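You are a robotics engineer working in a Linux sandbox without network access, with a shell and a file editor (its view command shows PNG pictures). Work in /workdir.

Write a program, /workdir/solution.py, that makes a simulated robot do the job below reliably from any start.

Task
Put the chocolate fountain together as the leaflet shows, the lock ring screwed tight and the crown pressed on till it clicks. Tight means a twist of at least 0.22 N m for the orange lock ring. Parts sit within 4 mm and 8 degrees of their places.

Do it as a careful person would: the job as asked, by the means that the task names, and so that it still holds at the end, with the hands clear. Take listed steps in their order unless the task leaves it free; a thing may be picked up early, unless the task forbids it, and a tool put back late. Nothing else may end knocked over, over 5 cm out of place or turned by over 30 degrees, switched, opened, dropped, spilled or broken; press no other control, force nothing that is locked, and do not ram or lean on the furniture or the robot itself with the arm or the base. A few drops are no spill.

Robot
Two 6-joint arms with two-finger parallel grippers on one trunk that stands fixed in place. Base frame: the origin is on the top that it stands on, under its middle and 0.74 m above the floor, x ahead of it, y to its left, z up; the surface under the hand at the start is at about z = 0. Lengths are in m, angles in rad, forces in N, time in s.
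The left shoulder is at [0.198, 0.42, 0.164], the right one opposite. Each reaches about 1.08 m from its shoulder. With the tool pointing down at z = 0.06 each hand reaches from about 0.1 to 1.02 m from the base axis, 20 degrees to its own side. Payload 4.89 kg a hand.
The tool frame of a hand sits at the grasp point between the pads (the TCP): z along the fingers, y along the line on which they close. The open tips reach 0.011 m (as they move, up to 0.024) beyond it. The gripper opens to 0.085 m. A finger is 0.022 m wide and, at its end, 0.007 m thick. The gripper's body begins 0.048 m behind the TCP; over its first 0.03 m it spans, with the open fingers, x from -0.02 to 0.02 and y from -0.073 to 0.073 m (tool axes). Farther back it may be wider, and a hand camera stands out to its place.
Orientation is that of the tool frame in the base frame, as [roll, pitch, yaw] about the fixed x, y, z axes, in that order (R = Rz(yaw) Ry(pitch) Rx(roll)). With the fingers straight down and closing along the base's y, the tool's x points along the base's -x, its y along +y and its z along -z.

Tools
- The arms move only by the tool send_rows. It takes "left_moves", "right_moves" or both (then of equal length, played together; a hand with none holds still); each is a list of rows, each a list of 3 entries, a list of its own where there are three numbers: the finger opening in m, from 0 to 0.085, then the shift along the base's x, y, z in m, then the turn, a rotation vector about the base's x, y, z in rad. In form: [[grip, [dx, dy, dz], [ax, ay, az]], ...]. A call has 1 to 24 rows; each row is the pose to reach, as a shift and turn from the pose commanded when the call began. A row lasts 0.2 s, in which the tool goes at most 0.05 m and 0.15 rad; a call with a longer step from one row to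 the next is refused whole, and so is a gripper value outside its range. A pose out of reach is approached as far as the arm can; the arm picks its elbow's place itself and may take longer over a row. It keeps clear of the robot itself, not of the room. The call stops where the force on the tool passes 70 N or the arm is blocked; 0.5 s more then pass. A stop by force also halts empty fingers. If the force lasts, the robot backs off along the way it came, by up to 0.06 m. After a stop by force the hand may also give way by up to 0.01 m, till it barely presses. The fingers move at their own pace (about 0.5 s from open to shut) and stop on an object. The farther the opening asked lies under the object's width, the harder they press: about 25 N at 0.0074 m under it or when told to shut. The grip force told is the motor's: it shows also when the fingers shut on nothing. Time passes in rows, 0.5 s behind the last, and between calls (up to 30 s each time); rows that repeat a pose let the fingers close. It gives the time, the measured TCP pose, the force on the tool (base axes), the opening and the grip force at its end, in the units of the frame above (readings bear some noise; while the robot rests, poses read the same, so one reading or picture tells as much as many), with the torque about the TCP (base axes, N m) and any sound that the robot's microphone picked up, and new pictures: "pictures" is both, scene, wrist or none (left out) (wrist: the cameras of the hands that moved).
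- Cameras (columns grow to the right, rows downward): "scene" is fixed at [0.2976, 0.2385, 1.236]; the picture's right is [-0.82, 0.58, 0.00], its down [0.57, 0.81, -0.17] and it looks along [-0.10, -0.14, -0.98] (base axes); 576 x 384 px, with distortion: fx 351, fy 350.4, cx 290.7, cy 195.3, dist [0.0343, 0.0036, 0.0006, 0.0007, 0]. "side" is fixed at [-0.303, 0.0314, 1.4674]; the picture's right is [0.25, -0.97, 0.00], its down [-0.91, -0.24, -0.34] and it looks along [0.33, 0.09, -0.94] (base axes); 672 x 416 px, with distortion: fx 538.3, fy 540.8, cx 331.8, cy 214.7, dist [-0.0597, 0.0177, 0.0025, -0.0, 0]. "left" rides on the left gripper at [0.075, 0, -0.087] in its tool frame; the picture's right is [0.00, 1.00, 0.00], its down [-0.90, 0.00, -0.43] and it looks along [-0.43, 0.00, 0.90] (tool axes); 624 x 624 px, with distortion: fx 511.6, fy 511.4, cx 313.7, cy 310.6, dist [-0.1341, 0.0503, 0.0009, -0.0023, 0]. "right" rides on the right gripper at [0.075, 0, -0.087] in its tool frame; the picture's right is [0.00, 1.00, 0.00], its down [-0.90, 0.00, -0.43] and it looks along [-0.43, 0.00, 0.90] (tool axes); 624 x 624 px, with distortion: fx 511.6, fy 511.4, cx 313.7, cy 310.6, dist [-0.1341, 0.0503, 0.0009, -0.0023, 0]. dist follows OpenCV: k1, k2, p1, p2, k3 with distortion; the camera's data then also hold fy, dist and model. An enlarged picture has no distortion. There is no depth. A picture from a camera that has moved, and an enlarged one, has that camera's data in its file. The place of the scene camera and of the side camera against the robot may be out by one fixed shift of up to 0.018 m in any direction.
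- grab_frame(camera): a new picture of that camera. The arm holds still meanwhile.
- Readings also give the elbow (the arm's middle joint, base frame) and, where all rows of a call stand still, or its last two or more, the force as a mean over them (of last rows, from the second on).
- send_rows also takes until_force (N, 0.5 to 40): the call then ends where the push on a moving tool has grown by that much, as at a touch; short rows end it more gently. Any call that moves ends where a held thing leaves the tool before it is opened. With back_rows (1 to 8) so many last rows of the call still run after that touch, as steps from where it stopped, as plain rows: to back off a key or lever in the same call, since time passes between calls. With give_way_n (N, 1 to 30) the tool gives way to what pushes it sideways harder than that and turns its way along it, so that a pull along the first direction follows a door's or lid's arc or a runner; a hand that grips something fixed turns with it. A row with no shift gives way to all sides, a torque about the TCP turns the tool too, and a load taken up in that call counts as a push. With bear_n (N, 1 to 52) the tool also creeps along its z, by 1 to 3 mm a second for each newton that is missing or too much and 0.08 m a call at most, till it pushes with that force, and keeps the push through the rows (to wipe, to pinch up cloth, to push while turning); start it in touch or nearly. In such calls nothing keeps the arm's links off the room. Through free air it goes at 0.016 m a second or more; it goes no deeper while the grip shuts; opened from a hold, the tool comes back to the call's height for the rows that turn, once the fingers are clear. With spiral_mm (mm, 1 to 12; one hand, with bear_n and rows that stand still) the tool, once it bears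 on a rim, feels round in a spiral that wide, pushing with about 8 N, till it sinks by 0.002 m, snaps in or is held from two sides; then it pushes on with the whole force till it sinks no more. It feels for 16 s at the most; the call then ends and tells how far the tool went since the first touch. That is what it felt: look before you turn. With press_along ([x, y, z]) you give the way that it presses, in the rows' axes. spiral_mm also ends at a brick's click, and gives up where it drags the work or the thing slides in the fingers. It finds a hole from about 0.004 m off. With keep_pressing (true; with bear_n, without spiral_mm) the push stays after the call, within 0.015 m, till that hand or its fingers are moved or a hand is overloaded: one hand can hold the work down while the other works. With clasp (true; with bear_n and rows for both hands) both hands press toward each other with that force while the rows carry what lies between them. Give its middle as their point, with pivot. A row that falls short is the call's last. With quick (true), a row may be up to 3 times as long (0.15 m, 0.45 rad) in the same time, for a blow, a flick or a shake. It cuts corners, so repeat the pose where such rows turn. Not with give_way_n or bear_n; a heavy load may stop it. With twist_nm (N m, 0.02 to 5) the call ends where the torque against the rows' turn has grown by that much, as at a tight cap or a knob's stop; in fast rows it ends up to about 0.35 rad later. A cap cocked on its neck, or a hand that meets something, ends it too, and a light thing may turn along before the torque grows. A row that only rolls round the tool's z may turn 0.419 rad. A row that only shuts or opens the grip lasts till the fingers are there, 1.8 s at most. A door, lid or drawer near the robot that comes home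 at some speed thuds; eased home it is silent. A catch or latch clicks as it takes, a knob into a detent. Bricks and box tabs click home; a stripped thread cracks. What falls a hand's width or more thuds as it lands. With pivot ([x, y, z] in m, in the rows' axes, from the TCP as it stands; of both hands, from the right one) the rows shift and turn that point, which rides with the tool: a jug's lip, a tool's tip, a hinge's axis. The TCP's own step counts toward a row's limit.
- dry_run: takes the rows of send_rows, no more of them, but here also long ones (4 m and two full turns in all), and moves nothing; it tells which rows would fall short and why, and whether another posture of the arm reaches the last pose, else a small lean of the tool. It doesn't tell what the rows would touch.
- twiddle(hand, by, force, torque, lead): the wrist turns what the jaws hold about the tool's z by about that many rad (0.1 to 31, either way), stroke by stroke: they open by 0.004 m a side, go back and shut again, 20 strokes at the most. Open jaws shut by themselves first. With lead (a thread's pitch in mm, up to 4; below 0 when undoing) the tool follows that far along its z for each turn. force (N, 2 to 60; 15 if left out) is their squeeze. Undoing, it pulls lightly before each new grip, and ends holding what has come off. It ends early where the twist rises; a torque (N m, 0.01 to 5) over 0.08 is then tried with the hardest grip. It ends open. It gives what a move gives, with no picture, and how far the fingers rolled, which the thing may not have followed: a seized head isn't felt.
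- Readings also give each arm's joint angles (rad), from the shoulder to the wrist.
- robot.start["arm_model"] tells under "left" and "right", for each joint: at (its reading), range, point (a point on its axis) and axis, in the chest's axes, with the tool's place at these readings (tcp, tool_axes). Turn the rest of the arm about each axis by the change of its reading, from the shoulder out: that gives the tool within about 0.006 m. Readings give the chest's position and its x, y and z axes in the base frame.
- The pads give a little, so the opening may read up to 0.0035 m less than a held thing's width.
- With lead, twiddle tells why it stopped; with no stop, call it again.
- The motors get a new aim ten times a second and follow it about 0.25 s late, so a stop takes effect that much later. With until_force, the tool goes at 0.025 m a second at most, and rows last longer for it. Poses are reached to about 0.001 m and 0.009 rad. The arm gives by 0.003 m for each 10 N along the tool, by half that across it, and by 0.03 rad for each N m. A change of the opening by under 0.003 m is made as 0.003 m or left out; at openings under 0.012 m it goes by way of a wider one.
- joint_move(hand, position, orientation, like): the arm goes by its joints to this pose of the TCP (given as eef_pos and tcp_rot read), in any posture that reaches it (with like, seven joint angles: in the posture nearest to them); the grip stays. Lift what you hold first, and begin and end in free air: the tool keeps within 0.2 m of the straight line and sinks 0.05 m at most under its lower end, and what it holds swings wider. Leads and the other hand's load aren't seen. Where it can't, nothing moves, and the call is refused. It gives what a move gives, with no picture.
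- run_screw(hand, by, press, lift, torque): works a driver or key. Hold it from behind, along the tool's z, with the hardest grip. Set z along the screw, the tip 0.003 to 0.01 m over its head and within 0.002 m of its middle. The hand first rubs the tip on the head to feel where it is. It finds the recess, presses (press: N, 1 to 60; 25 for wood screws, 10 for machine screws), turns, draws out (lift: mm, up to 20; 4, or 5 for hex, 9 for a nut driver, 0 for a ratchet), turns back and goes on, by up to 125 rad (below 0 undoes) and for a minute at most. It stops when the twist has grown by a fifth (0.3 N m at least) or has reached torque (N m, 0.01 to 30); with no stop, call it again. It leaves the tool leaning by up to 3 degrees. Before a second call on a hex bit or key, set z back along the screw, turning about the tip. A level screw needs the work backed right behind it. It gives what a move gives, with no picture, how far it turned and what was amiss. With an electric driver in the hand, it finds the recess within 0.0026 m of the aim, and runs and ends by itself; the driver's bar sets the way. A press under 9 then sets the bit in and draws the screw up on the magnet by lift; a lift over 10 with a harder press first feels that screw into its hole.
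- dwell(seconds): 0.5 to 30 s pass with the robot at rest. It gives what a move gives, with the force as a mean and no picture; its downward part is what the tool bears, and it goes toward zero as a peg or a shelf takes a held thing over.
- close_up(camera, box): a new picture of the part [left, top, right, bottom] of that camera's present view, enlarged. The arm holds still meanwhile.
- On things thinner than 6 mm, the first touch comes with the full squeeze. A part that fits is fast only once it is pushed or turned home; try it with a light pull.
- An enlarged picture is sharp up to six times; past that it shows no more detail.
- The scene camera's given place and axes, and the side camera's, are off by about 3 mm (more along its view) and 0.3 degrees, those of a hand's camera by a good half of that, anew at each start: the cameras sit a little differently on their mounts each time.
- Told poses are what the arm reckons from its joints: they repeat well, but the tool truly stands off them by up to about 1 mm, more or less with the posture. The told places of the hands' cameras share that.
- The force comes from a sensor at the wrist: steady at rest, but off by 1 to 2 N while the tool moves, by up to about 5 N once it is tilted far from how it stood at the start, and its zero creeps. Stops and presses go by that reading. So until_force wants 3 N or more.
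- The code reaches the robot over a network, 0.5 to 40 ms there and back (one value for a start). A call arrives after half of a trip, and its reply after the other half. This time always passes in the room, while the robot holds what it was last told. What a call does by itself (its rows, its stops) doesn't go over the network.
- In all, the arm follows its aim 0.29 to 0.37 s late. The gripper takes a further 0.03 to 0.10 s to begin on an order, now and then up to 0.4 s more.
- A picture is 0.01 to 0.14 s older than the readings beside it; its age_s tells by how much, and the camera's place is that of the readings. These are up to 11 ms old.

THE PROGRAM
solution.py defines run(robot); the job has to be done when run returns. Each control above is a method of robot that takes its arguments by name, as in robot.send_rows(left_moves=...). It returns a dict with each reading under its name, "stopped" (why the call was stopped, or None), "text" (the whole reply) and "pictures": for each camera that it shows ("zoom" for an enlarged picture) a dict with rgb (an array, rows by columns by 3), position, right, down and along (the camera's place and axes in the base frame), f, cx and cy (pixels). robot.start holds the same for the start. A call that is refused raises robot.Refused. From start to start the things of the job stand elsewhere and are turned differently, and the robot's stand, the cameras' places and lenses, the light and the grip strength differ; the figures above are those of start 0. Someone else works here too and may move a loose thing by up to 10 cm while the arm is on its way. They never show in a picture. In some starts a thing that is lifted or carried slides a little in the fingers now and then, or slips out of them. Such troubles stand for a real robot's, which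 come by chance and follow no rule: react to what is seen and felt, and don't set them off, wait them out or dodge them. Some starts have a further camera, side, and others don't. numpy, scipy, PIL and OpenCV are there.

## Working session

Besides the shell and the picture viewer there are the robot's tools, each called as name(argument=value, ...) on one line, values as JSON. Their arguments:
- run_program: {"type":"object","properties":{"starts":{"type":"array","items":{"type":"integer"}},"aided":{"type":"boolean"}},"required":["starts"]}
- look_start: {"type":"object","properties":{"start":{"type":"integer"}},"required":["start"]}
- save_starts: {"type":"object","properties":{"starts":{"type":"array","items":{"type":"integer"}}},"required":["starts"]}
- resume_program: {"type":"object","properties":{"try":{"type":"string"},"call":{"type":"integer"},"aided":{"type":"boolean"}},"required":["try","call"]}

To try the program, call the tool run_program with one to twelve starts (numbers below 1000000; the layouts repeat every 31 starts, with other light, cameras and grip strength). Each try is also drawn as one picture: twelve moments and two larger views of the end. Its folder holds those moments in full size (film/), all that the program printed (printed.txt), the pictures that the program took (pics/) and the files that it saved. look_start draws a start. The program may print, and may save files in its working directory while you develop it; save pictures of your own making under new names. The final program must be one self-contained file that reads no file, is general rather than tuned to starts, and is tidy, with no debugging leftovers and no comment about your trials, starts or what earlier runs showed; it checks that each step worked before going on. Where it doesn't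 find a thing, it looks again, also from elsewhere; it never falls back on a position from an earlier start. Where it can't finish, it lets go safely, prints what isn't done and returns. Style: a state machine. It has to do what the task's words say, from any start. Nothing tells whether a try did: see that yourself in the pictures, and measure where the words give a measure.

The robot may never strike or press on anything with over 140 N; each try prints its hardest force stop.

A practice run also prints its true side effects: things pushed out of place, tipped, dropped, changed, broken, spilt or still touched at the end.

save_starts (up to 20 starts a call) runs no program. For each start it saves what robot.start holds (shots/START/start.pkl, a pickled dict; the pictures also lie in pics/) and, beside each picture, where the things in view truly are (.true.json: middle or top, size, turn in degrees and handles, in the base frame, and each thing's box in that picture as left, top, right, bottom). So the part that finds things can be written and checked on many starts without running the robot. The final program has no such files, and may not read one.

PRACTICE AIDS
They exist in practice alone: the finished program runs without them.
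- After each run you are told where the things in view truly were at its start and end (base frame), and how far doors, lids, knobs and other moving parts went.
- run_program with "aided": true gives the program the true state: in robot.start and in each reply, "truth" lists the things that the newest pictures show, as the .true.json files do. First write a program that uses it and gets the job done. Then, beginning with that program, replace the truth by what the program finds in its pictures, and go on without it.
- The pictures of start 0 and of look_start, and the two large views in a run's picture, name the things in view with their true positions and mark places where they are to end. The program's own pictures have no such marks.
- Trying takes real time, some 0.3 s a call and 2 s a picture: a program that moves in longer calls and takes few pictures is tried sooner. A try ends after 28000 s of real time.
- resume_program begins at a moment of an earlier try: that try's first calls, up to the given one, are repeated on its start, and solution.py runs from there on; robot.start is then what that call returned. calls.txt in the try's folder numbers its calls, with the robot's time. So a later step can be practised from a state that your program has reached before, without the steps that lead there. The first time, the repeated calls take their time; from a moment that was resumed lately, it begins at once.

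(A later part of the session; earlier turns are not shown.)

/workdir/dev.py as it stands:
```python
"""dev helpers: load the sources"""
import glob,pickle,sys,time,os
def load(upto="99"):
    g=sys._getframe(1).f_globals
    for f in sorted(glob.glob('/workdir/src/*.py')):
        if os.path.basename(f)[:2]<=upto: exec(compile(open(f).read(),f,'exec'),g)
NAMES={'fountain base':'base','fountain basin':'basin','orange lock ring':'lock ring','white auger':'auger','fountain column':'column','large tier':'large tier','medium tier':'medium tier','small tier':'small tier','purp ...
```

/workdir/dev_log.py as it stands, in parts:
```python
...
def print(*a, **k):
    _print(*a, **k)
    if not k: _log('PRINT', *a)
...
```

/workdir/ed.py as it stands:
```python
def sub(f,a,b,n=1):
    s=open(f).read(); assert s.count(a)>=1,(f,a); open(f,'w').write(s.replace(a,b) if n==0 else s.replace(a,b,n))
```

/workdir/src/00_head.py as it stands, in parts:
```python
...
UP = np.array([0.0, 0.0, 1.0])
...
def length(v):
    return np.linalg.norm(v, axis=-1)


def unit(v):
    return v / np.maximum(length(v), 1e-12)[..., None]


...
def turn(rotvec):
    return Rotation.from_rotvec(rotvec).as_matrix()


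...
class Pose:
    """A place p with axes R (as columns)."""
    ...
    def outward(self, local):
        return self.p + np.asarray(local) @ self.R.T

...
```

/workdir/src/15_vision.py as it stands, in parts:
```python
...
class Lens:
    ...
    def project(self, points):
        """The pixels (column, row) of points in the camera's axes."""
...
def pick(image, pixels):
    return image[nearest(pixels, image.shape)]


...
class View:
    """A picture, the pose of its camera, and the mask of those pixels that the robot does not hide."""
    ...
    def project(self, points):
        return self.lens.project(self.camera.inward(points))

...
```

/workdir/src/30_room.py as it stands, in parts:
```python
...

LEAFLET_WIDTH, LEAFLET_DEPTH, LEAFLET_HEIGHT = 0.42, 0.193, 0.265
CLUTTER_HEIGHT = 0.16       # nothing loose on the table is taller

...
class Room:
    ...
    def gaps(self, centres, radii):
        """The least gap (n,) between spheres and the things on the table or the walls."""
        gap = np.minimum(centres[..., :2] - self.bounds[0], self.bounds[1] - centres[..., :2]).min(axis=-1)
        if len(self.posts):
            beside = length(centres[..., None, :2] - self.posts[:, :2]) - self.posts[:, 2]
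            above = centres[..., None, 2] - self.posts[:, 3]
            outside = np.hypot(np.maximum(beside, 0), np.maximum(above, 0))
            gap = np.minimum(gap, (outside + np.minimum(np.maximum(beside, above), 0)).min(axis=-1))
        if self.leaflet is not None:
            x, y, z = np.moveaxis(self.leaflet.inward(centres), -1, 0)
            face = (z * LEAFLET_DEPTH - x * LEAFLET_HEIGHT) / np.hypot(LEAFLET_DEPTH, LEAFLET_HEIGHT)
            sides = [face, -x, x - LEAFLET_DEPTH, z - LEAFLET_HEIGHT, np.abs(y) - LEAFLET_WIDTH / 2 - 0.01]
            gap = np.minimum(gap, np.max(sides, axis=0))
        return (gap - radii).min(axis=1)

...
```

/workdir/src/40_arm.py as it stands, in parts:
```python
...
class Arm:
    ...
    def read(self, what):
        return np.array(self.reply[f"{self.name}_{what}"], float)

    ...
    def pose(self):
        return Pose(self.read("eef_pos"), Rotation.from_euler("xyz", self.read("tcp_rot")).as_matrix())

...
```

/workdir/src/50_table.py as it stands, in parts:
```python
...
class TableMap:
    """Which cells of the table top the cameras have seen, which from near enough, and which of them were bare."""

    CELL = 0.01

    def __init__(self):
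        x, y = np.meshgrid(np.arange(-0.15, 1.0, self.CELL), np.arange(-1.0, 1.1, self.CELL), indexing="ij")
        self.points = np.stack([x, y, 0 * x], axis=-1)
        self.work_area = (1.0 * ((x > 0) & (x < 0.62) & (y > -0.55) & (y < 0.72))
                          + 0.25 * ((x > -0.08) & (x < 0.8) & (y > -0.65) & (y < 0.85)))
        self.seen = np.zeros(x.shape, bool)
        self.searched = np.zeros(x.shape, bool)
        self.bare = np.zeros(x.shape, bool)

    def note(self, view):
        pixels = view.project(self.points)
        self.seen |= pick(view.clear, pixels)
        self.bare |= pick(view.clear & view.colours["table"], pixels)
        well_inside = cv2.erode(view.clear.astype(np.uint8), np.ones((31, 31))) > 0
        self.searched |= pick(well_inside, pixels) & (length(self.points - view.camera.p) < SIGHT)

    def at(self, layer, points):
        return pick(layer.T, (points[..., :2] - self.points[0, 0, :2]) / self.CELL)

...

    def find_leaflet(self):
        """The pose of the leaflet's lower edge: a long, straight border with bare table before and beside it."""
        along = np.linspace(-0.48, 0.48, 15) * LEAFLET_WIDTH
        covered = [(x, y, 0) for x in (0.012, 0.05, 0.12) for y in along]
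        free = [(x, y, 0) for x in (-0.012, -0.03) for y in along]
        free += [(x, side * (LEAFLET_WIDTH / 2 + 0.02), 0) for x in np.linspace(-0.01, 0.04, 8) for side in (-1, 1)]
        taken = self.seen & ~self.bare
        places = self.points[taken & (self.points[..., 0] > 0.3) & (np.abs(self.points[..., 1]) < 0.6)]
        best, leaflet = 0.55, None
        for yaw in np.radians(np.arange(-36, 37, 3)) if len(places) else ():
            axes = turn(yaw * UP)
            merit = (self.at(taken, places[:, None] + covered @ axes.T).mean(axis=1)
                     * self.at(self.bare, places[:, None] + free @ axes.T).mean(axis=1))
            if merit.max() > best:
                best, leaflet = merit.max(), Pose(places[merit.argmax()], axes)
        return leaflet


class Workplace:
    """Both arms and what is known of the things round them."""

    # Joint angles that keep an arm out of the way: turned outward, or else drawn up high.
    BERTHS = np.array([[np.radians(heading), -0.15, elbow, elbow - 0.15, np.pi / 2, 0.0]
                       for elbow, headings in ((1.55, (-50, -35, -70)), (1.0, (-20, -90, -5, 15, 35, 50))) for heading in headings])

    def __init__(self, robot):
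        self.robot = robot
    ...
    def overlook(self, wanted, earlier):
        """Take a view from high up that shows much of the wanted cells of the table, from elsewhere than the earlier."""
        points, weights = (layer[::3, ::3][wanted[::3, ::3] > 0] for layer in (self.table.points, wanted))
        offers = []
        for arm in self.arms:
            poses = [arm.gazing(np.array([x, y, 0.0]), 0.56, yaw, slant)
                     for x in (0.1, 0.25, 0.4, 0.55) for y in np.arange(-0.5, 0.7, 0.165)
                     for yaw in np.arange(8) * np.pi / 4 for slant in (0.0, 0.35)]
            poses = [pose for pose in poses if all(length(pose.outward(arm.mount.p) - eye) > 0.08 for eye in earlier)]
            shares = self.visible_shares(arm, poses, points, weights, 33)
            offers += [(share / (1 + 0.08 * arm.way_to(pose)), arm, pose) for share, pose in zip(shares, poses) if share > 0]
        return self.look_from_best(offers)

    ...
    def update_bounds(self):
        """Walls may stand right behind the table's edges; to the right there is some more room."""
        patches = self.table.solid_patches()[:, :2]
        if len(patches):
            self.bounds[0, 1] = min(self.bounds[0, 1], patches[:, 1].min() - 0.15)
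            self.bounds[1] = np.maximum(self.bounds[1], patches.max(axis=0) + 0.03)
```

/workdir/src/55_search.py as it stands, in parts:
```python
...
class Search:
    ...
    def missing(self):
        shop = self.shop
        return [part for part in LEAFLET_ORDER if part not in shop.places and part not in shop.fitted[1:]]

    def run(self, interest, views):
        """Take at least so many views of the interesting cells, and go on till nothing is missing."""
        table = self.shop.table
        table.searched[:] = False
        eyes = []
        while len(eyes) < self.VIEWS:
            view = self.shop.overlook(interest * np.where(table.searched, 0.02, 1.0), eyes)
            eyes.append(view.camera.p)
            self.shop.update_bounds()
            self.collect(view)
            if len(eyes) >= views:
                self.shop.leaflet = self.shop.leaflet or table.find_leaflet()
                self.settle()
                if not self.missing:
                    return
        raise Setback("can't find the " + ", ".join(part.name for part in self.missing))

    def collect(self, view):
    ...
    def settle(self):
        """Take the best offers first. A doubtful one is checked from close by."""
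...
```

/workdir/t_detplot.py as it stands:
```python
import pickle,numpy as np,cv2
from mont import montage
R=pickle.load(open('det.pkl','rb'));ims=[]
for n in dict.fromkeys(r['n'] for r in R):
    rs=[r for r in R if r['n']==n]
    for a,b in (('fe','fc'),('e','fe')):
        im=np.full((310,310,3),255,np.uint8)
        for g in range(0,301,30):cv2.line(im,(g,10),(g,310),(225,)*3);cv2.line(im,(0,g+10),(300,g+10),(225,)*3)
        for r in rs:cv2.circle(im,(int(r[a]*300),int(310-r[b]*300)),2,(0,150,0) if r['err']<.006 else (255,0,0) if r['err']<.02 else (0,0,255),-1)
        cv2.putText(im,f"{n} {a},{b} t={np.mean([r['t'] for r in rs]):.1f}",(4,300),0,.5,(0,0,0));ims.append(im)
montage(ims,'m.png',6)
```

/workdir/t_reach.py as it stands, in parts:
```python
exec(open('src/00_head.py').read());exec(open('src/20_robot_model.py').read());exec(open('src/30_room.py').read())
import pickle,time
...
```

View /workdir/start0/pics/000_side.png

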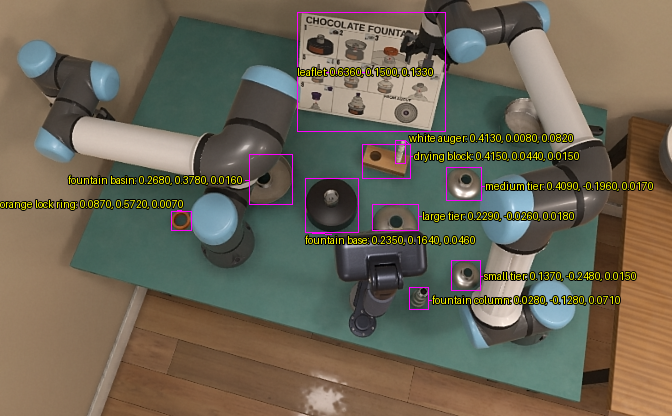

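```bash
cd /workdir && python3 - <<'E'
import pickle,numpy as np
T=pickle.load(open('allT.pkl','rb'))
print(type(T), list(T)[:3])
for k in sorted(T):
    t=T[k]
    t={x['name']:x for x in t} if isinstance(t,list) else t
    l=t.get('leaflet')
    print(k, l and (l['centre'], l.get('size'), l.get('turn')), [ (n, t[n]['centre'], t[n].get('size')) for n in t if n not in ('leaflet','fountain base','fountain basin','orange lock ring','white auger','fountain column','large tier','medium tier','small tier','purple crown','drying block')])
E
cat t_det.py; ls data
```

```text
<class 'dict'> [0, 1, 2]
0 ([0.636, 0.15, 0.133], [0.42, 0.193, 0.265], None) []
1 ([0.643, 0.143, 0.133], [0.42, 0.193, 0.265], None) [('milk pan', [0.63, -0.46, 0.049], [0.288, 0.145, 0.098])]
2 ([0.588, 0.14, 0.133], [0.42, 0.193, 0.265], None) [('milk pan', [0.63, -0.46, 0.049], [0.288, 0.145, 0.098])]
3 ([0.665, -0.021, 0.133], [0.42, 0.193, 0.265], None) [('milk pan', [0.68, -0.61, 0.049], [0.288, 0.145, 0.098])]
4 ([0.587, -0.066, 0.133], [0.42, 0.193, 0.265], None) [('milk pan', [0.63, -0.56, 0.049], [0.288, 0.145, 0.098])]
5 ([0.638, -0.086, 0.133], [0.42, 0.193, 0.265], None) [('milk pan', [0.63, -0.56, 0.049], [0.288, 0.145, 0.098])]
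6 ([0.657, 0.029, 0.133], [0.42, 0.193, 0.265], None) [('milk pan', [0.68, -0.41, 0.049], [0.288, 0.145, 0.098])]
7 ([0.616, 0.008, 0.133], [0.42, 0.193, 0.265], None) [('milk pan', [0.63, -0.56, 0.049], [0.288, 0.145, 0.098])]
8 ([0.666, 0.233, 0.133], [0.42, 0.193, 0.265], None) [('milk pan', [0.68, -0.36, 0.049], [0.288, 0.145, 0.098])]
9 ([0.676, 0.239, 0.133], [0.42, 0.193, 0.265], None) [('milk pan', [0.68, -0.41, 0.049], [0.288, 0.145, 0.098])]
10 ([0.629, 0.126, 0.133], [0.42, 0.193, 0.265], None) [('milk pan', [0.68, -0.31, 0.049], [0.288, 0.145, 0.098])]
11 ([0.614, 0.095, 0.133], [0.42, 0.193, 0.265], None) [('milk pan', [0.63, -0.56, 0.049], [0.288, 0.145, 0.098])]
12 ([0.681, 0.094, 0.133], [0.42, 0.193, 0.265], None) [('milk pan', [0.68, -0.51, 0.049], [0.288, 0.145, 0.098])]
13 ([0.698, 0.025, 0.133], [0.42, 0.193, 0.265], None) [('milk pan', [0.68, -0.41, 0.049], [0.288, 0.145, 0.098])]
14 ([0.679, 0.03, 0.133], [0.42, 0.193, 0.265], None) [('milk pan', [0.68, -0.41, 0.049], [0.288, 0.145, 0.098])]
15 ([0.691, -0.064, 0.133], [0.42, 0.193, 0.265], None) [('milk pan', [0.68, -0.51, 0.049], [0.288, 0.145, 0.098])]
16 ([0.691, -0.047, 0.133], [0.42, 0.193, 0.265], None) [('milk pan', [0.68, -0.61, 0.049], [0.288, 0.145, 0.098])]
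17 ([0.66, 0.183, 0.133], [0.42, 0.193, 0.265], None) [('milk pan', [0.68, -0.41, 0.049], [0.288, 0.145, 0.098])]
18 ([0.671, -0.137, 0.133], [0.42, 0.193, 0.265], None) [('milk pan', [0.68, -0.61, 0.049], [0.288, 0.145, 0.098])]
19 ([0.67, -0.069, 0.133], [0.42, 0.193, 0.265], None) [('milk pan', [0.68, -0.51, 0.049], [0.288, 0.145, 0.098])]
20 ([0.671, -0.078, 0.133], [0.42, 0.193, 0.265], None) [('milk pan', [0.68, -0.51, 0.049], [0.288, 0.145, 0.098])]
21 ([0.709, 0.127, 0.133], [0.42, 0.193, 0.265], None) [('milk pan', [0.68, -0.41, 0.049], [0.288, 0.145, 0.098])]
22 ([0.673, 0.243, 0.133], [0.42, 0.193, 0.265], None) [('milk pan', [0.68, -0.41, 0.049], [0.288, 0.145, 0.098])]
23 ([0.672, 0.126, 0.133], [0.42, 0.193, 0.265], None) [('milk pan', [0.68, -0.41, 0.049], [0.288, 0.145, 0.098])]
24 ([0.652, -0.028, 0.133], [0.42, 0.193, 0.265], None) [('milk pan', [0.68, -0.51, 0.049], [0.288, 0.145, 0.098])]
25 ([0.708, 0.058, 0.133], [0.42, 0.193, 0.265], None) [('milk pan', [0.68, -0.41, 0.049], [0.288, 0.145, 0.098])]
26 ([0.652, 0.153, 0.133], [0.42, 0.193, 0.265], None) [('milk pan', [0.63, -0.36, 0.049], [0.288, 0.145, 0.098])]
27 ([0.629, 0.008, 0.133], [0.42, 0.193, 0.265], None) [('milk pan', [0.68, -0.41, 0.049], [0.288, 0.145, 0.098])]
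28 ([0.691, 0.211, 0.133], [0.42, 0.193, 0.265], None) [('milk pan', [0.68, -0.41, 0.049], [0.288, 0.145, 0.098])]
29 ([0.647, 0.204, 0.133], [0.42, 0.193, 0.265], None) [('milk pan', [0.63, -0.41, 0.049], [0.288, 0.145, 0.098])]
30 ([0.678, 0.247, 0.133], [0.42, 0.193, 0.265], None) [('milk pan', [0.68, -0.31, 0.049], [0.288, 0.145, 0.098])]
from dev import *;load('50')
from multiprocessing import Pool
cv2.setNumThreads(1)
P={p.name:p for p in LEAFLET_ORDER}
def mkview(o):
    pic=o['reply']['pictures'][o['arm']]
    return View(Lens(pic),Pose(*o['camera']),pic['rgb'],np.unpackbits(o['clear']).reshape(624,624)>0)
def one(f):
    out,T=pickle.load(open(f,'rb'));TT={NAMES[k]:v for k,v in T.items() if k in NAMES};tm=TableMap();R=[]
    for k,o in enumerate(out):
        v=mkview(o);tm.note(v);cells=tm.points[(length(tm.points-v.camera.p)<SIGHT)&(tm.points[...,0]>-.03)&(tm.points[...,0]<.66)&(abs(tm.points[...,1]-.05)<.7)]
        for n,p in P.items():
            t0=time.time();c=np.array(TT[n]['centre']);ms=v.scan(p,Pose(np.array([0,0,.006*(n=='auger')])),cells)[:4]
            for m in ms:
                f_=v.fit(p.solid,p.colour,m.pose,np.diag([3,3,2])*MM)
                R.append(dict(f=f,k=k,n=n,err=length(f_.pose.p[:2]-c[:2]),e=m.edges,c=m.colour,fe=f_.edges,fc=f_.colour,p=f_.pose.p,d=f_.doubt,t=time.time()-t0))
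    L=tm.find_leaflet();l=T['leaflet'];print(f,'leaflet',L and (L.outward([.0965,0,0])[:2]-l['centre'][:2]).round(3),L and round(np.degrees(np.arctan2(L.R[1,0],L.R[0,0]))-l['yaw']-90),flush=True)
    return R
if __name__=='__main__':
    t0=time.time();R=sum(Pool(2).map(one,sorted(glob.glob('data/survey_*.pkl'))),[]);pickle.dump(R,open('det.pkl','wb'));print(time.time()-t0)
    os.system('python3 t_detplot.py')
close1.pkl
survey_62.pkl
survey_65.pkl
survey_66.pkl
survey_72.pkl
survey_74.pkl
survey_79.pkl
survey_80.pkl
survey_83.pkl
survey_86.pkl
survey_88.pkl
survey_89.pkl
survey_91.pkl
```

```bash
cd /workdir && python3 - <<'E'
import pickle,numpy as np
T=pickle.load(open('allT.pkl','rb'))
for k in sorted(T):
    t=T[k]
    t={x['name']:x for x in t} if isinstance(t,list) else t
    l=t['leaflet']; b=t['drying block']; m=t.get('milk pan')
    far=max((np.array(t[n]['centre'])[0],n) for n in t if n not in('leaflet','milk pan'))
    print(k,l['centre'][:2],l['yaw'], 'base',t['fountain base']['centre'][:2],'block',b['centre'][:2],b['yaw'],'pan',m and (m['centre'][:2],m['yaw']),far)
E
cat > /tmp/v.py <<'E'
import pickle,numpy as np,cv2,sys
ims=[]
for s in (62,74):
    out,T=pickle.load(open(f'/workdir/data/survey_{s}.pkl','rb'))
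    row=[o['reply']['pictures'][o['arm']]['rgb'] for o in out][:4]
    while len(row)<4: row.append(row[0]*0)
    ims.append(np.hstack([cv2.resize(r,(400,400),interpolation=cv2.INTER_AREA) for r in row]))
cv2.imwrite('/workdir/m.png',np.vstack(ims)[...,::-1])
E
python3 /tmp/v.py
```

```text
0 [0.636, 0.15] -86.0 base [0.235, 0.164] block [0.415, 0.044] -92.0 pan None (np.float64(0.415), 'drying block')
1 [0.643, 0.143] -95.0 base [0.238, 0.095] block [0.476, -0.026] -86.0 pan ([0.63, -0.46], -90.0) (np.float64(0.479), 'white auger')
2 [0.588, 0.14] -79.0 base [0.283, 0.055] block [0.393, -0.118] -98.0 pan ([0.63, -0.46], -90.0) (np.float64(0.458), 'medium tier')
3 [0.665, -0.021] -82.0 base [0.314, -0.042] block [0.443, -0.314] -95.0 pan ([0.68, -0.61], -90.0) (np.float64(0.465), 'purple crown')
4 [0.587, -0.066] -83.0 base [0.284, 0.05] block [0.41, -0.209] -83.0 pan ([0.63, -0.56], -90.0) (np.float64(0.489), 'purple crown')
5 [0.638, -0.086] -88.0 base [0.203, -0.004] block [0.453, -0.21] -98.0 pan ([0.63, -0.56], -90.0) (np.float64(0.453), 'drying block')
6 [0.657, 0.029] -96.0 base [0.355, 0.194] block [0.475, -0.052] -106.0 pan ([0.68, -0.41], -90.0) (np.float64(0.491), 'purple crown')
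7 [0.616, 0.008] -89.0 base [0.282, -0.031] block [0.446, -0.231] -91.0 pan ([0.63, -0.56], -90.0) (np.float64(0.446), 'white auger')
8 [0.666, 0.233] -82.0 base [0.407, 0.215] block [0.409, 0.01] -97.0 pan ([0.68, -0.36], -90.0) (np.float64(0.501), 'fountain column')
9 [0.676, 0.239] -88.0 base [0.326, 0.129] block [0.483, -0.092] -107.0 pan ([0.68, -0.41], -90.0) (np.float64(0.516), 'orange lock ring')
10 [0.629, 0.126] -87.0 base [0.234, 0.23] block [0.427, 0.004] -114.0 pan ([0.68, -0.31], -90.0) (np.float64(0.427), 'drying block')
11 [0.614, 0.095] -98.0 base [0.351, -0.013] block [0.383, -0.214] -102.0 pan ([0.63, -0.56], -90.0) (np.float64(0.502), 'fountain column')
12 [0.681, 0.094] -91.0 base [0.301, 0.043] block [0.512, -0.073] -67.0 pan ([0.68, -0.51], -90.0) (np.float64(0.526), 'white auger')
13 [0.698, 0.025] -90.0 base [0.3, 0.128] block [0.519, 0.052] -53.0 pan ([0.68, -0.41], -90.0) (np.float64(0.54), 'white auger')
14 [0.679, 0.03] -96.0 base [0.435, 0.201] block [0.468, -0.098] -109.0 pan ([0.68, -0.41], -90.0) (np.float64(0.468), 'drying block')
15 [0.691, -0.064] -84.0 base [0.258, 0.04] block [0.5, -0.15] -90.0 pan ([0.68, -0.51], -90.0) (np.float64(0.5), 'white auger')
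16 [0.691, -0.047] -97.0 base [0.438, 0.066] block [0.464, -0.168] -99.0 pan ([0.68, -0.61], -90.0) (np.float64(0.599), 'small tier')
17 [0.66, 0.183] -75.0 base [0.378, 0.142] block [0.436, -0.055] -80.0 pan ([0.68, -0.41], -90.0) (np.float64(0.514), 'fountain column')
18 [0.671, -0.137] -85.0 base [0.332, 0.053] block [0.476, -0.236] -79.0 pan ([0.68, -0.61], -90.0) (np.float64(0.543), 'fountain column')
19 [0.67, -0.069] -89.0 base [0.448, 0.026] block [0.41, -0.158] -98.0 pan ([0.68, -0.51], -90.0) (np.float64(0.448), 'fountain base')
20 [0.671, -0.078] -96.0 base [0.298, 0.054] block [0.487, -0.04] -85.0 pan ([0.68, -0.51], -90.0) (np.float64(0.519), 'purple crown')
21 [0.709, 0.127] -92.0 base [0.452, 0.116] block [0.465, -0.104] -101.0 pan ([0.68, -0.41], -90.0) (np.float64(0.498), 'purple crown')
22 [0.673, 0.243] -79.0 base [0.281, 0.1] block [0.444, -0.049] -97.0 pan ([0.68, -0.41], -90.0) (np.float64(0.444), 'drying block')
23 [0.672, 0.126] -91.0 base [0.285, 0.125] block [0.428, -0.035] -83.0 pan ([0.68, -0.41], -90.0) (np.float64(0.532), 'fountain column')
24 [0.652, -0.028] -90.0 base [0.343, 0.022] block [0.492, -0.174] -73.0 pan ([0.68, -0.51], -90.0) (np.float64(0.502), 'white auger')
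25 [0.708, 0.058] -90.0 base [0.31, 0.128] block [0.49, -0.003] -63.0 pan ([0.68, -0.41], -90.0) (np.float64(0.514), 'purple crown')
26 [0.652, 0.153] -86.0 base [0.232, 0.149] block [0.353, -0.051] -94.0 pan ([0.63, -0.36], -90.0) (np.float64(0.481), 'purple crown')
27 [0.629, 0.008] -89.0 base [0.26, 0.131] block [0.469, 0.027] -84.0 pan ([0.68, -0.41], -90.0) (np.float64(0.472), 'white auger')
28 [0.691, 0.211] -84.0 base [0.372, 0.188] block [0.429, -0.072] -88.0 pan ([0.68, -0.41], -90.0) (np.float64(0.525), 'fountain column')
29 [0.647, 0.204] -94.0 base [0.074, 0.172] block [0.401, -0.079] -76.0 pan ([0.63, -0.41], -90.0) (np.float64(0.453), 'purple crown')
30 [0.678, 0.247] -81.0 base [0.343, 0.207] block [0.465, -0.008] -114.0 pan ([0.68, -0.31], -90.0) (np.float64(0.512), 'fountain column')
```

View /workdir/m.png

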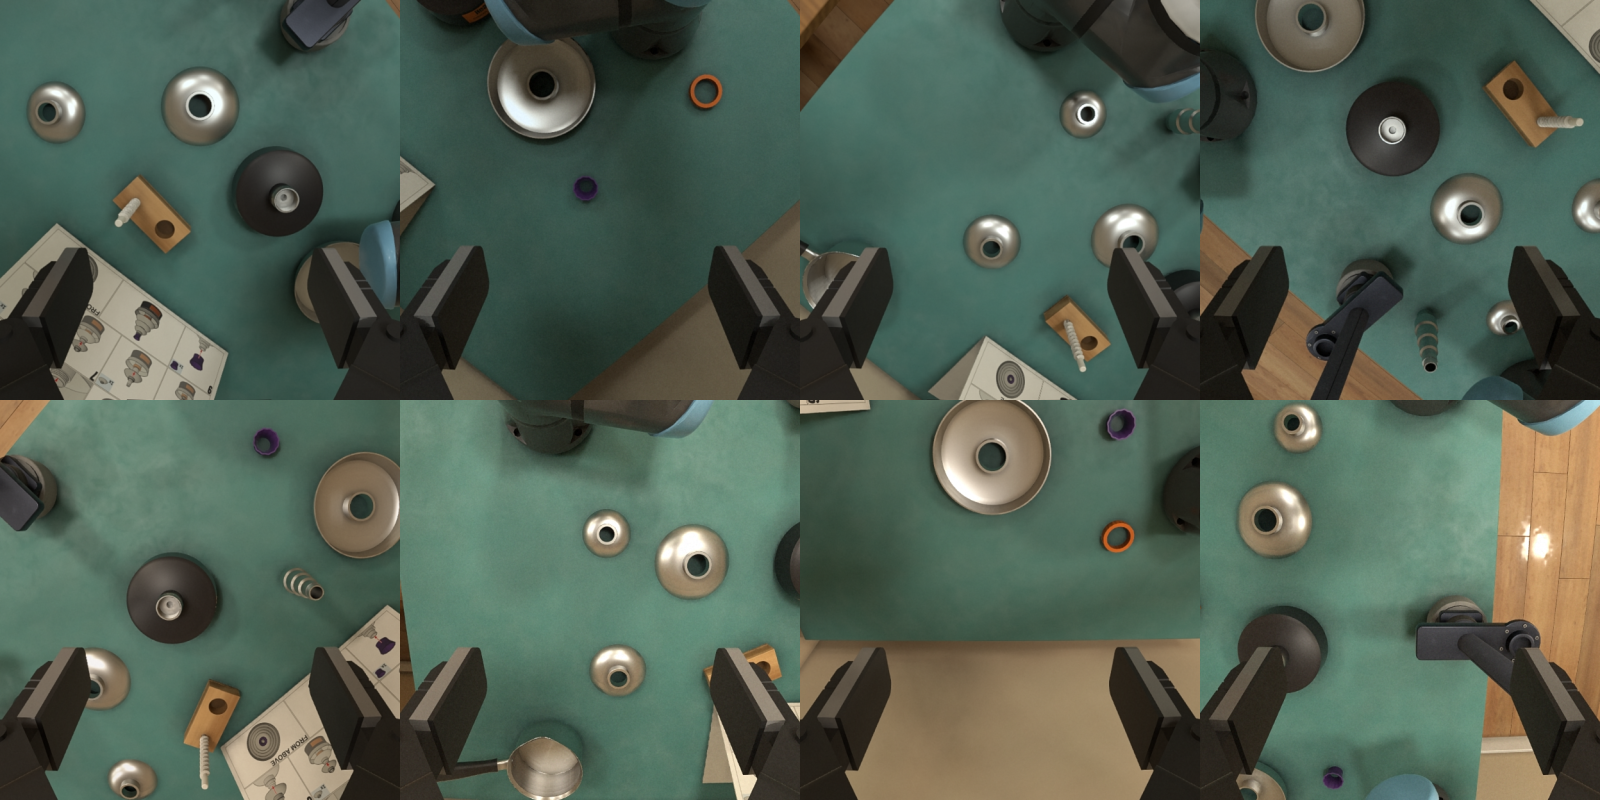

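```bash
cd /workdir && cp -r src snap/src7 && python3 - <<'E'
from ed import sub
import re
s=open('src/50_table.py').read()
a=s.index("    def find_leaflet(self):"); b=s.index("class Workplace:")
new='''    def find_leaflet(self, views):
        """The leaflet's pose, from where the lower and side edges of its face stand out against the table; or None."""
        across, rise = np.eye(3)[1], unit(LEAFLET_TOP)
        inner, outer = (np.array(
            [np.linspace(-0.2, 0.2, 12)[:, None] * across + inset * np.array([1, 0, 1.7 * (inset > 0)])]
            + [np.linspace(0.03, 0.2, 12)[:, None] * rise + side * (LEAFLET_WIDTH / 2 - inset) * across
               for side in (-1, 1)]) for inset in (0.011, -0.011))
        x, y, _ = np.moveaxis(self.points, -1, 0)
        places = self.points[(x > 0.3) & (x < 0.8) & (np.abs(y) < 0.6)]
        yaws = np.radians(np.arange(-36, 37, 2))
        shares = np.zeros((len(yaws), len(places), 3))
        for share, yaw in zip(shares, yaws):
            on, off = (places[:, None, None] + points @ turn(yaw * UP).T for points in (inner, outer))
            possible = self.at(self.bare, on[:, 0] + 0.02 * turn(yaw * UP)[:, 0]).sum(axis=1) < 2
            stands_out, see_through = False, False
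            for view in views:
                table, other = (view.clear & (view.colours["table"] == kind) for kind in (True, False))
                on_pixels, off_pixels = view.project(on[possible]), view.project(off[possible])
                stands_out |= pick(other, on_pixels) & pick(table, off_pixels)
                see_through |= pick(table, on_pixels)
            share[possible] = np.mean(stands_out - 3.0 * see_through, axis=2)
        merits = np.minimum(shares[..., 0], shares[..., 1:].max(axis=2)) + 0.2 * shares.sum(axis=2)
        if merits.max() < 0.6:
            return None
        best_yaws, best_places = np.nonzero(merits > merits.max() - 0.05)
        return Pose(places[best_places].mean(axis=0), turn(yaws[best_yaws].mean() * UP))


'''
open('src/50_table.py','w').write(s[:a]+new+s[b:])
sub('src/30_room.py','LEAFLET_WIDTH, LEAFLET_DEPTH, LEAFLET_HEIGHT = 0.42, 0.193, 0.265\n','LEAFLET_WIDTH, LEAFLET_DEPTH = 0.42, 0.193\nLEAFLET_TOP = np.array([0.153, 0.0, 0.265])     # the upper edge of its leaning face, from the lower one\n')
sub('src/30_room.py','''            face = (z * LEAFLET_DEPTH - x * LEAFLET_HEIGHT) / np.hypot(LEAFLET_DEPTH, LEAFLET_HEIGHT)
            sides = [face, -x, x - LEAFLET_DEPTH, z - LEAFLET_HEIGHT, np.abs(y) - LEAFLET_WIDTH / 2 - 0.01]
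            gap = np.minimum(gap, np.max(sides, axis=0))
''','''            face = (z * LEAFLET_TOP[0] - x * LEAFLET_TOP[2]) / length(LEAFLET_TOP)
            sides = [face, -x, x - LEAFLET_DEPTH, z - LEAFLET_TOP[2], np.abs(y) - LEAFLET_WIDTH / 2]
            gap = np.minimum(gap, np.max(sides, axis=0) - 0.008)
''')
E
cat > t_leaf.py <<'E'
from dev import *;load('50')
from multiprocessing import Pool
cv2.setNumThreads(1)
def mkview(o):
    pic=o['reply']['pictures'][o['arm']]
    return View(Lens(pic),Pose(*o['camera']),pic['rgb'],np.unpackbits(o['clear']).reshape(624,624)>0)
def one(f):
    out,T=pickle.load(open(f,'rb'));tm=TableMap();V=[];l=T['leaflet'];r=f
    for k,o in enumerate(out):
        v=mkview(o);tm.note(v);V.append(v);t0=time.time()
        L=tm.find_leaflet(V)
        r+=f"\n   {k} {L and ((L.outward([.0965,0,0])[:2]-l['centre'][:2])*1000).round()} {L and round(np.degrees(np.arctan2(L.R[1,0],L.R[0,0]))-l['yaw']-90,1)} t={time.time()-t0:.1f}"
    print(r.replace('\n','|'),flush=True)
if __name__=='__main__':
    Pool(2).map(one,sorted(glob.glob('data/survey_*.pkl')))
E
OMP_NUM_THREADS=1 python3 t_leaf.py; grep -n "LEAFLET_HEIGHT" src/*.py t_plan.py
```

```text
data/survey_66.pkl|   0 [-8.  4.] 1.7 t=0.8|   1 [-4. -3.] -2.3 t=0.8|   2 [-4. -3.] -2.3 t=0.8|   3 [-4. -3.] -2.3 t=0.9|   4 [-4. -3.] -2.3 t=1.1|   5 [-4.  2.] -0.3 t=1.0
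data/survey_62.pkl|   0 [-1. -8.] 2.5 t=0.8|   1 [-0. -8.] 2.6 t=1.1|   2 [-1. -8.] 2.5 t=1.0|   3 [-1. -8.] 2.5 t=1.1|   4 [-1. -8.] 2.5 t=1.1|   5 [-1. -7.] 0.8 t=0.9
data/survey_72.pkl|   0 [-13.   6.] -1.0 t=0.7|   1 [-13.   6.] -1.0 t=0.8|   2 [-8.  1.] 0.5 t=0.7|   3 [-8.  1.] 0.5 t=0.8|   4 [-8.  1.] 0.5 t=0.9|   5 [-7. -0.] 1.0 t=1.1
data/survey_65.pkl|   0 [-4. -6.] -3.0 t=0.7|   1 [-4. -6.] -3.0 t=0.8|   2 [-4. -6.] -3.0 t=1.0|   3 [-6. -3.] -2.7 t=1.2|   4 [-4. -1.] -0.3 t=0.9|   5 [-3. -1.] 0.0 t=0.8
data/survey_74.pkl|   0 [-6.  3.] -1.7 t=0.8|   1 [-6.  3.] -1.7 t=0.7|   2 [-7.  4.] -1.4 t=0.6|   3 [-7.  4.] -1.4 t=0.7|   4 [-7.  4.] -1.4 t=0.8|   5 [-8. -3.] 1.7 t=0.9
data/survey_80.pkl|   0 None None t=0.9|   1 None None t=1.1|   2 [ -0. -11.] 2.0 t=1.0|   3 [ -0. -11.] 2.0 t=0.6|   4 [ -0. -11.] 2.0 t=0.6|   5 [ -0. -11.] 2.0 t=0.7
data/survey_79.pkl|   0 [-10.  -6.] -1.4 t=0.7|   1 [-10.  -6.] -1.4 t=0.7|   2 [-6. -2.] -0.7 t=0.7|   3 [-6. -2.] -0.7 t=0.8|   4 [-6. -2.] -0.7 t=0.9|   5 [-4. -3.] 1.0 t=1.0
data/survey_83.pkl|   0 [-19.   8.] 0.0 t=0.7|   1 [-19.   8.] 0.0 t=0.7|   2 [-13.   6.] -2.0 t=0.6|   3 [-13.   6.] -2.0 t=0.7|   4 [-13.   6.] -2.0 t=0.8|   5 [-10.   1.] -3.3 t=0.9
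data/survey_86.pkl|   0 None None t=0.8|   1 [  5. -12.] 0.0 t=0.8|   2 [  5. -12.] 0.0 t=0.7|   3 [  5. -12.] 0.0 t=0.8|   4 [  5. -12.] 0.0 t=0.9|   5 [-6.  6.] 2.0 t=0.9
data/survey_89.pkl|   0 [-5.  7.] 0.5 t=0.8|   1 [ -3. -11.] 3.0 t=0.7|   2 [ -3. -11.] 3.0 t=0.7|   3 [ -3. -11.] 3.0 t=0.8|   4 [ -3. -11.] 3.0 t=0.9|   5 [3. 2.] -1.0 t=1.0
data/survey_88.pkl|   0 [-10.  -9.] -1.6 t=0.8|   1 [-10.  -9.] -1.6 t=1.0|   2 [-10.  -9.] -1.6 t=0.8|   3 [-10.  -9.] -1.6 t=1.0|   4 [-3. -6.] 0.0 t=1.0|   5 [-3. -6.] 0.0 t=1.1
data/survey_91.pkl|   0 None None t=0.8|   1 None None t=1.0|   2 None None t=0.7|   3 [-1. -3.] 2.7 t=0.7|   4 [-1. -3.] 2.7 t=0.7|   5 [-1. -3.] 2.7 t=0.9
```

```bash
cd /workdir && python3 - <<'E'
from ed import sub
s=open('src/50_table.py').read()
a=s.index("    def find_leaflet(self, views):"); b=s.index("class Workplace:")
new='''    def find_leaflet(self, views):
        """The leaflet's pose, from where the lower and side edges of its face stand out against the table; or None."""
        ahead, across, _ = np.eye(3)
        lower, side = np.linspace(-0.2, 0.2, 12)[:, None] * across, np.linspace(0.1, 0.65, 12)[:, None] * LEAFLET_TOP
        edges = np.array([lower, side + LEAFLET_WIDTH / 2 * across, side - LEAFLET_WIDTH / 2 * across])
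        inward = 0.011 * np.array([ahead, -across, across])[:, None]
        places = self.points[np.all(np.abs(self.points[..., :2] - [0.55, 0]) < [0.25, 0.6], axis=-1)]
        yaws = np.radians(np.arange(-36, 37, 2))
        shares = np.zeros((len(yaws), len(places), 3))
        for share, yaw in zip(shares, yaws):
            on, off = (places[:, None, None] + (edges + way * inward) @ turn(yaw * UP).T for way in (1, -1))
            possible = self.at(self.bare, 2 * on[:, 0] - off[:, 0]).sum(axis=1) < 2
            stands_out = table_shows = False
            for view in views:
                table = view.clear & view.colours["table"]
                inside, outside = view.project(on[possible]), view.project(off[possible])
                stands_out |= pick(view.clear & ~table, inside) & pick(table, outside)
                table_shows |= pick(table, inside)
            share[possible] = np.mean(stands_out - 3.0 * table_shows, axis=2)
        merits = np.minimum(shares[..., 0], shares[..., 1:].max(axis=2)) + 0.2 * shares.sum(axis=2)
        if merits.max() < 0.6:
            return None
        best_yaws, best_places = np.nonzero(merits > merits.max() - 0.05)
        return Pose(places[best_places].mean(axis=0), turn(yaws[best_yaws].mean() * UP))


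'''
s=s[:a]+new+s[b:]
s=s.replace('''"""Which cells of the table top the cameras have seen, which from near enough, and which of them were bare."""''','''"""Which cells of the table top the cameras have seen from near enough, and which were bare."""''')
s=s.replace("        self.seen = np.zeros(x.shape, bool)\n","").replace("        self.seen |= pick(view.clear, pixels)\n","")
open('src/50_table.py','w').write(s)
sub('src/55_search.py','''    def run(self, interest, views):
        """Take at least so many views of the interesting cells, and go on till nothing is missing."""
        table = self.shop.table
        table.searched[:] = False
        eyes = []
        while len(eyes) < self.VIEWS:
            view = self.shop.overlook(interest * np.where(table.searched, 0.02, 1.0), eyes)
            eyes.append(view.camera.p)
            self.shop.update_bounds()
            self.collect(view)
            if len(eyes) >= views:
                self.shop.leaflet = self.shop.leaflet or table.find_leaflet()
                self.settle()
                if not self.missing:
                    return
''','''    def run(self, interest, least):
        """Take at least so many views of the interesting cells, and go on till nothing is missing."""
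        shop, table = self.shop, self.shop.table
        table.searched[:] = False
        views = []
        while len(views) < self.VIEWS:
            views.append(shop.overlook(interest * np.where(table.searched, 0.02, 1.0), views))
            shop.update_bounds()
            self.collect(views[-1])
            if len(views) >= least:
                shop.leaflet = shop.leaflet or table.find_leaflet(views)
                if shop.leaflet or len(views) >= 2 * least:
                    self.settle()
                    if not self.missing:
                        return
''')
sub('src/50_table.py','''all(length(pose.outward(arm.mount.p) - eye) > 0.08 for eye in earlier)]''','''all(length(pose.outward(arm.mount.p) - view.camera.p) > 0.08
                                                   for view in earlier)]''')
sub('src/80_assembly.py','views=4','least=4'); sub('src/80_assembly.py','views=1','least=1')
E
grep -n "\.seen" src/*.py t_plan.py; OMP_NUM_THREADS=1 python3 t_leaf.py | cut -c1-200; cat t_plan.py; cat t_c.py
```

```text
data/survey_66.pkl|   0 [2. 5.] 2.3 t=0.9|   1 [ 2. -3.] -0.3 t=0.8|   2 [ 2. -3.] -0.3 t=0.8|   3 [ 2. -3.] -0.3 t=0.9|   4 [ 2. -3.] -0.3 t=1.0|   5 [-1.  8.] 0.0 t=1.0
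data/survey_62.pkl|   0 [ 3. -8.] 1.5 t=0.7|   1 [ 3. -8.] 1.5 t=1.0|   2 [ 0. -8.] 1.3 t=0.9|   3 [ 0. -8.] 1.3 t=1.1|   4 [ 0. -8.] 1.3 t=1.0|   5 [ 2. -7.] 0.4 t=0.9
data/survey_72.pkl|   0 [-3.  1.] -1.0 t=0.7|   1 [-3.  1.] -1.0 t=0.8|   2 [-3. -0.] 1.0 t=0.7|   3 [-3. -0.] 1.0 t=1.0|   4 [-3. -0.] 1.0 t=1.0|   5 [-3. -0.] 1.0 t=1.1
data/survey_65.pkl|   0 [ 1. -8.] -0.4 t=0.7|   1 [ 1. -8.] -0.4 t=0.8|   2 [ 1. -8.] -0.4 t=1.0|   3 [ 1. -2.] -1.0 t=1.1|   4 [ 1. -1.] 0.0 t=0.9|   5 [ 1. -1.] 0.0 t=0.7
data/survey_74.pkl|   0 [-1.  3.] -1.0 t=0.8|   1 [-1.  3.] -1.0 t=0.8|   2 [-5.  4.] 0.0 t=0.6|   3 [-5.  4.] 0.0 t=0.7|   4 [-5.  4.] 0.0 t=0.8|   5 [-4. -4.] 1.0 t=0.9
data/survey_80.pkl|   0 None None t=0.9|   1 None None t=1.1|   2 [ -5. -16.] -1.0 t=0.9|   3 [ -5. -16.] -1.0 t=0.6|   4 [ -5. -16.] -1.0 t=0.6|   5 [ -5. -16.] -1.0 t=0.7
data/survey_79.pkl|   0 None None t=0.7|   1 None None t=0.7|   2 [-2. -1.] 0.0 t=0.6|   3 [-2. -1.] 0.0 t=0.7|   4 [-2. -1.] 0.0 t=0.9|   5 [-2. -1.] 1.0 t=1.0
data/survey_83.pkl|   0 [-13.  10.] 0.0 t=0.8|   1 [-13.  10.] 0.0 t=0.7|   2 [-3.  1.] -0.5 t=0.6|   3 [-3.  1.] 1.0 t=0.7|   4 [-3.  1.] 1.0 t=0.8|   5 [-3.  2.] -0.7 t=0.9
data/survey_86.pkl|   0 None None t=0.8|   1 [  5. -12.] 0.0 t=0.7|   2 [  5. -12.] 0.0 t=0.7|   3 [  5. -12.] 0.0 t=0.8|   4 [  5. -12.] 0.0 t=0.9|   5 [-6.  5.] 1.0 t=0.9
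data/survey_89.pkl|   0 [-3.  5.] 1.0 t=0.9|   1 [-3.  4.] 0.0 t=0.8|   2 [-3.  4.] 0.0 t=0.7|   3 [-3.  4.] 0.0 t=1.1|   4 [-3.  4.] 0.0 t=1.1|   5 [7. 4.] 0.0 t=1.2
data/survey_88.pkl|   0 [-6. -6.] 0.0 t=0.8|   1 [-6. -6.] 0.0 t=1.0|   2 [-6. -6.] 0.0 t=0.8|   3 [-6. -6.] 0.0 t=1.0|   4 [-1. -6.] 0.0 t=0.9|   5 [-1. -6.] 0.0 t=1.0
data/survey_91.pkl|   0 None None t=0.9|   1 None None t=1.2|   2 None None t=0.7|   3 [-1. -7.] 2.0 t=0.7|   4 [-1. -7.] 2.0 t=0.8|   5 [-1. -7.] 2.0 t=0.9
"""plans for every part of every layout, from the truth; argv: [m<seed>] layouts  (m: the target is moved 4-10 cm before it is taken)"""
from dev import *;load('60')
import fake
from multiprocessing import Pool
P={p.name:p for p in LEAFLET_ORDER}
A=pickle.load(open('allT.pkl','rb'))
def shop_for(k):
    T=A[k];f=fake.Fake(k,Kinematics);w=Workplace(f);w.table.bare[:]=True
    for n,t in T.items():
        if n in NAMES:
            p=P[NAMES[n]];c=np.array([*t['centre'][:2],0])
            w.places[p]=Pose(c+t['foot_top_z'][0]*UP) if not t['tilt'] else p.solid.lying(np.array([.44,-.9,0])).shifted(c)
    if k==17:w.places[RING]=Pose(np.array([.129,.564,0]))
    l=T['leaflet'];R=turn(np.radians(l['yaw']+90)*UP);w.leaflet=Pose(np.array([*l['centre'][:2],0])-R@[.0965,0,0],R)
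    for n in ('drying block','milk pan','leaflet'):
        if n not in T: continue
        t=T[n];q=Pose(np.array([*t['centre'][:2],0]),turn(np.radians(t['yaw'])*UP)).inward(w.table.points)
        w.table.bare&=~((abs(q[...,0])<t['size'][0]/2)&(abs(q[...,1])<t['size'][1]/2))
    w.bounds=np.array([[-1,-.75],[.78,.84]])
    return w
def displace(w,part,rng):
    if part is AUGER or w.places[part].p[2]>0.003 or w.places[part].lean>1: return
    for _ in range(100):
        a=rng.uniform(0,6.3);p=w.places[part].p+rng.uniform(.04,.1)*np.array([np.cos(a),np.sin(a),0]);r=part.solid.radius
        posts=np.vstack([w.posts([part]),[[.06,.42,.08,0],[.06,-.42,.08,0],[0,0,.06,0]]])
        if (length(posts[:,:2]-p[:2])-posts[:,2]).min()>r+.015 and p[0]>0 and -.55<p[1]<.7 and w.table.at(w.table.bare,p+(r+.015)*circle(12)).all():
            w.places[part]=Pose(p);return
def one(job):
    k,seed=job
    w=shop_for(k);line=f'{k:2d}';t0=time.time();rng=np.random.default_rng([k,seed or 0]);moved=set()
    for a in w.arms+w.arms[:1]: w.choose_berths();w.park(a)
    while len(w.fitted)<9:
        turn_of=LEAFLET_ORDER[len(w.fitted)]
        if os.environ.get('PUT') and turn_of not in moved and turn_of.name[:3]==os.environ['PUT'].split()[0]: w.places[turn_of]=Pose(np.array([*map(float,os.environ['PUT'].split()[1:]),0]));moved.add(turn_of)
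        if seed and turn_of not in moved: displace(w,turn_of,rng);moved.add(turn_of)
        try: plan=next_plan(w)
        except Setback as e: line+=f' | {turn_of.name[:3]} NONE {w.places[turn_of].p[:2].round(3)}';w.places.pop(turn_of);w.fitted.append(turn_of);continue
        part=plan.grip.part;c=Chooser(w,part)
        a=plan.arm;a.calibrated=True;w.park(w.other(a));a.set_grip(plan.grip.opening);w.travel(a,[plan.tool.raised(HOVER)])
        cost=c.take_costs(a,plan.grip,w.places[part])[1].min();a.move([plan.tool.shifted(c.lift(w.places[part])[-1])]);del w.places[part];a.hold=plan.grip.hold
        poses,costs=c.put_costs(a,a.hold,plan.spot);o=np.argsort(costs);up=HOVER if plan.spot is not None else part.mouth+.02-poses[0].carry(a.hold.pose).p[2]
        a.set_grip(plan.grip.width);w.travel(a,[poses[i].raised(up) for i in o if costs[i]<9]);a.hold=None
        tilt=np.degrees(np.arctan2(plan.grip.tool.axis[0],-plan.grip.tool.axis[2]))
        b=np.degrees(w.berths[w.other(a)][0])
        line+=f' | {part.name[:3]} {a.name[0]}{tilt:+3.0f}'+(f' {cost:.1f}/{costs.min():.1f}' if cost+costs.min()>.9 else '')+(f' b{b:.0f}' if abs(b+50)>1 else '')+('' if plan.spot is None else f' via {plan.spot[:2].round(2)}')
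        if plan.spot is None: w.fitted.append(part)
        else: w.places[part]=Pose(plan.spot)
    if not seed or 'NONE' in line or 'via' in line or os.environ.get('V'): print(line,f'{time.time()-t0:.0f}s',seed or '',flush=True)
def safe(job):
    try: one(job)
    except Exception as e:
        import traceback;print(job,'EXC',traceback.format_exc()[-400:])
if __name__=='__main__':
    seeds=[int(a[1:]) for a in sys.argv[1:] if a[0]=='m'] or [None]
    Pool(2).map(safe,[(k,s) for s in seeds for k in [int(a) for a in sys.argv[1:] if a[0]!='m'] or range(31)],1)
from t_plan import *
def tilt(R): 
    z=R[:,2];y=R[:,1];h=np.cross(y,UP);return np.degrees(np.arctan2(z@h,-z[2])).round()
def one(job):
    k,name,seed=job;part=P[name];rng=np.random.default_rng([k,seed])
    w=shop_for(k)
    for a in w.arms+w.arms[:1]: w.choose_berths();w.park(a)
    w=w.foreseen(part);p0=flat(w.places.pop(part).p);r=part.solid.radius
    for _ in range(500):
        a=rng.uniform(0,6.3);pose=part.solid.lying(np.array([np.cos(a),np.sin(a),0])).shifted(p0+flat(rng.normal(size=3))*(.06 if part.solid.slender else .03))
        pts=pose.outward(np.linspace(0,part.solid.height,8)[:,None]*UP)
        posts=np.vstack([w.posts(),[[.06,.42,.08,0],[.06,-.42,.08,0],[0,0,.06,0]]])
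        if (length(posts[:,None,:2]-pts[:,:2])-posts[:,2:3]).min()>r+.002 and w.table.at(w.table.bare,pts).all(): break
    else: return
    w.places[part]=pose;line=f'{k} {seed} {part.name} {part.solid.middle(pose)[:2].round(3)} h{np.degrees(a):.0f} gaps {((length(posts[:,None,:2]-pts[:,:2])-posts[:,2:3]).min(axis=0)[[0,3,7]]-r).round(3)} leaflet {w.leaflet.inward(pts)[[0,3,7],0].round(3)}';t0=time.time()
    for step in range(5):
        try: plan=next_plan(w)
        except Setback: line+=' NONE';break
        line+=f' | {plan.arm.name[0]} {tilt(plan.tool.R)}>{tilt(plan.put.R)} {plan.spot if plan.spot is None else plan.spot[:2].round(2)}'
        if plan.spot is None: break
        w.places[part]=plan.put.carry(plan.grip.hold.pose)
    if 'NONE' in line or os.environ.get('V'): print(line,f'{time.time()-t0:.0f}s',flush=True)
if __name__=='__main__':
    Pool(2).map(one,[(k,sys.argv[1],int(sys.argv[2])) for k in [int(a) for a in sys.argv[3:]] or range(31)],1)
```

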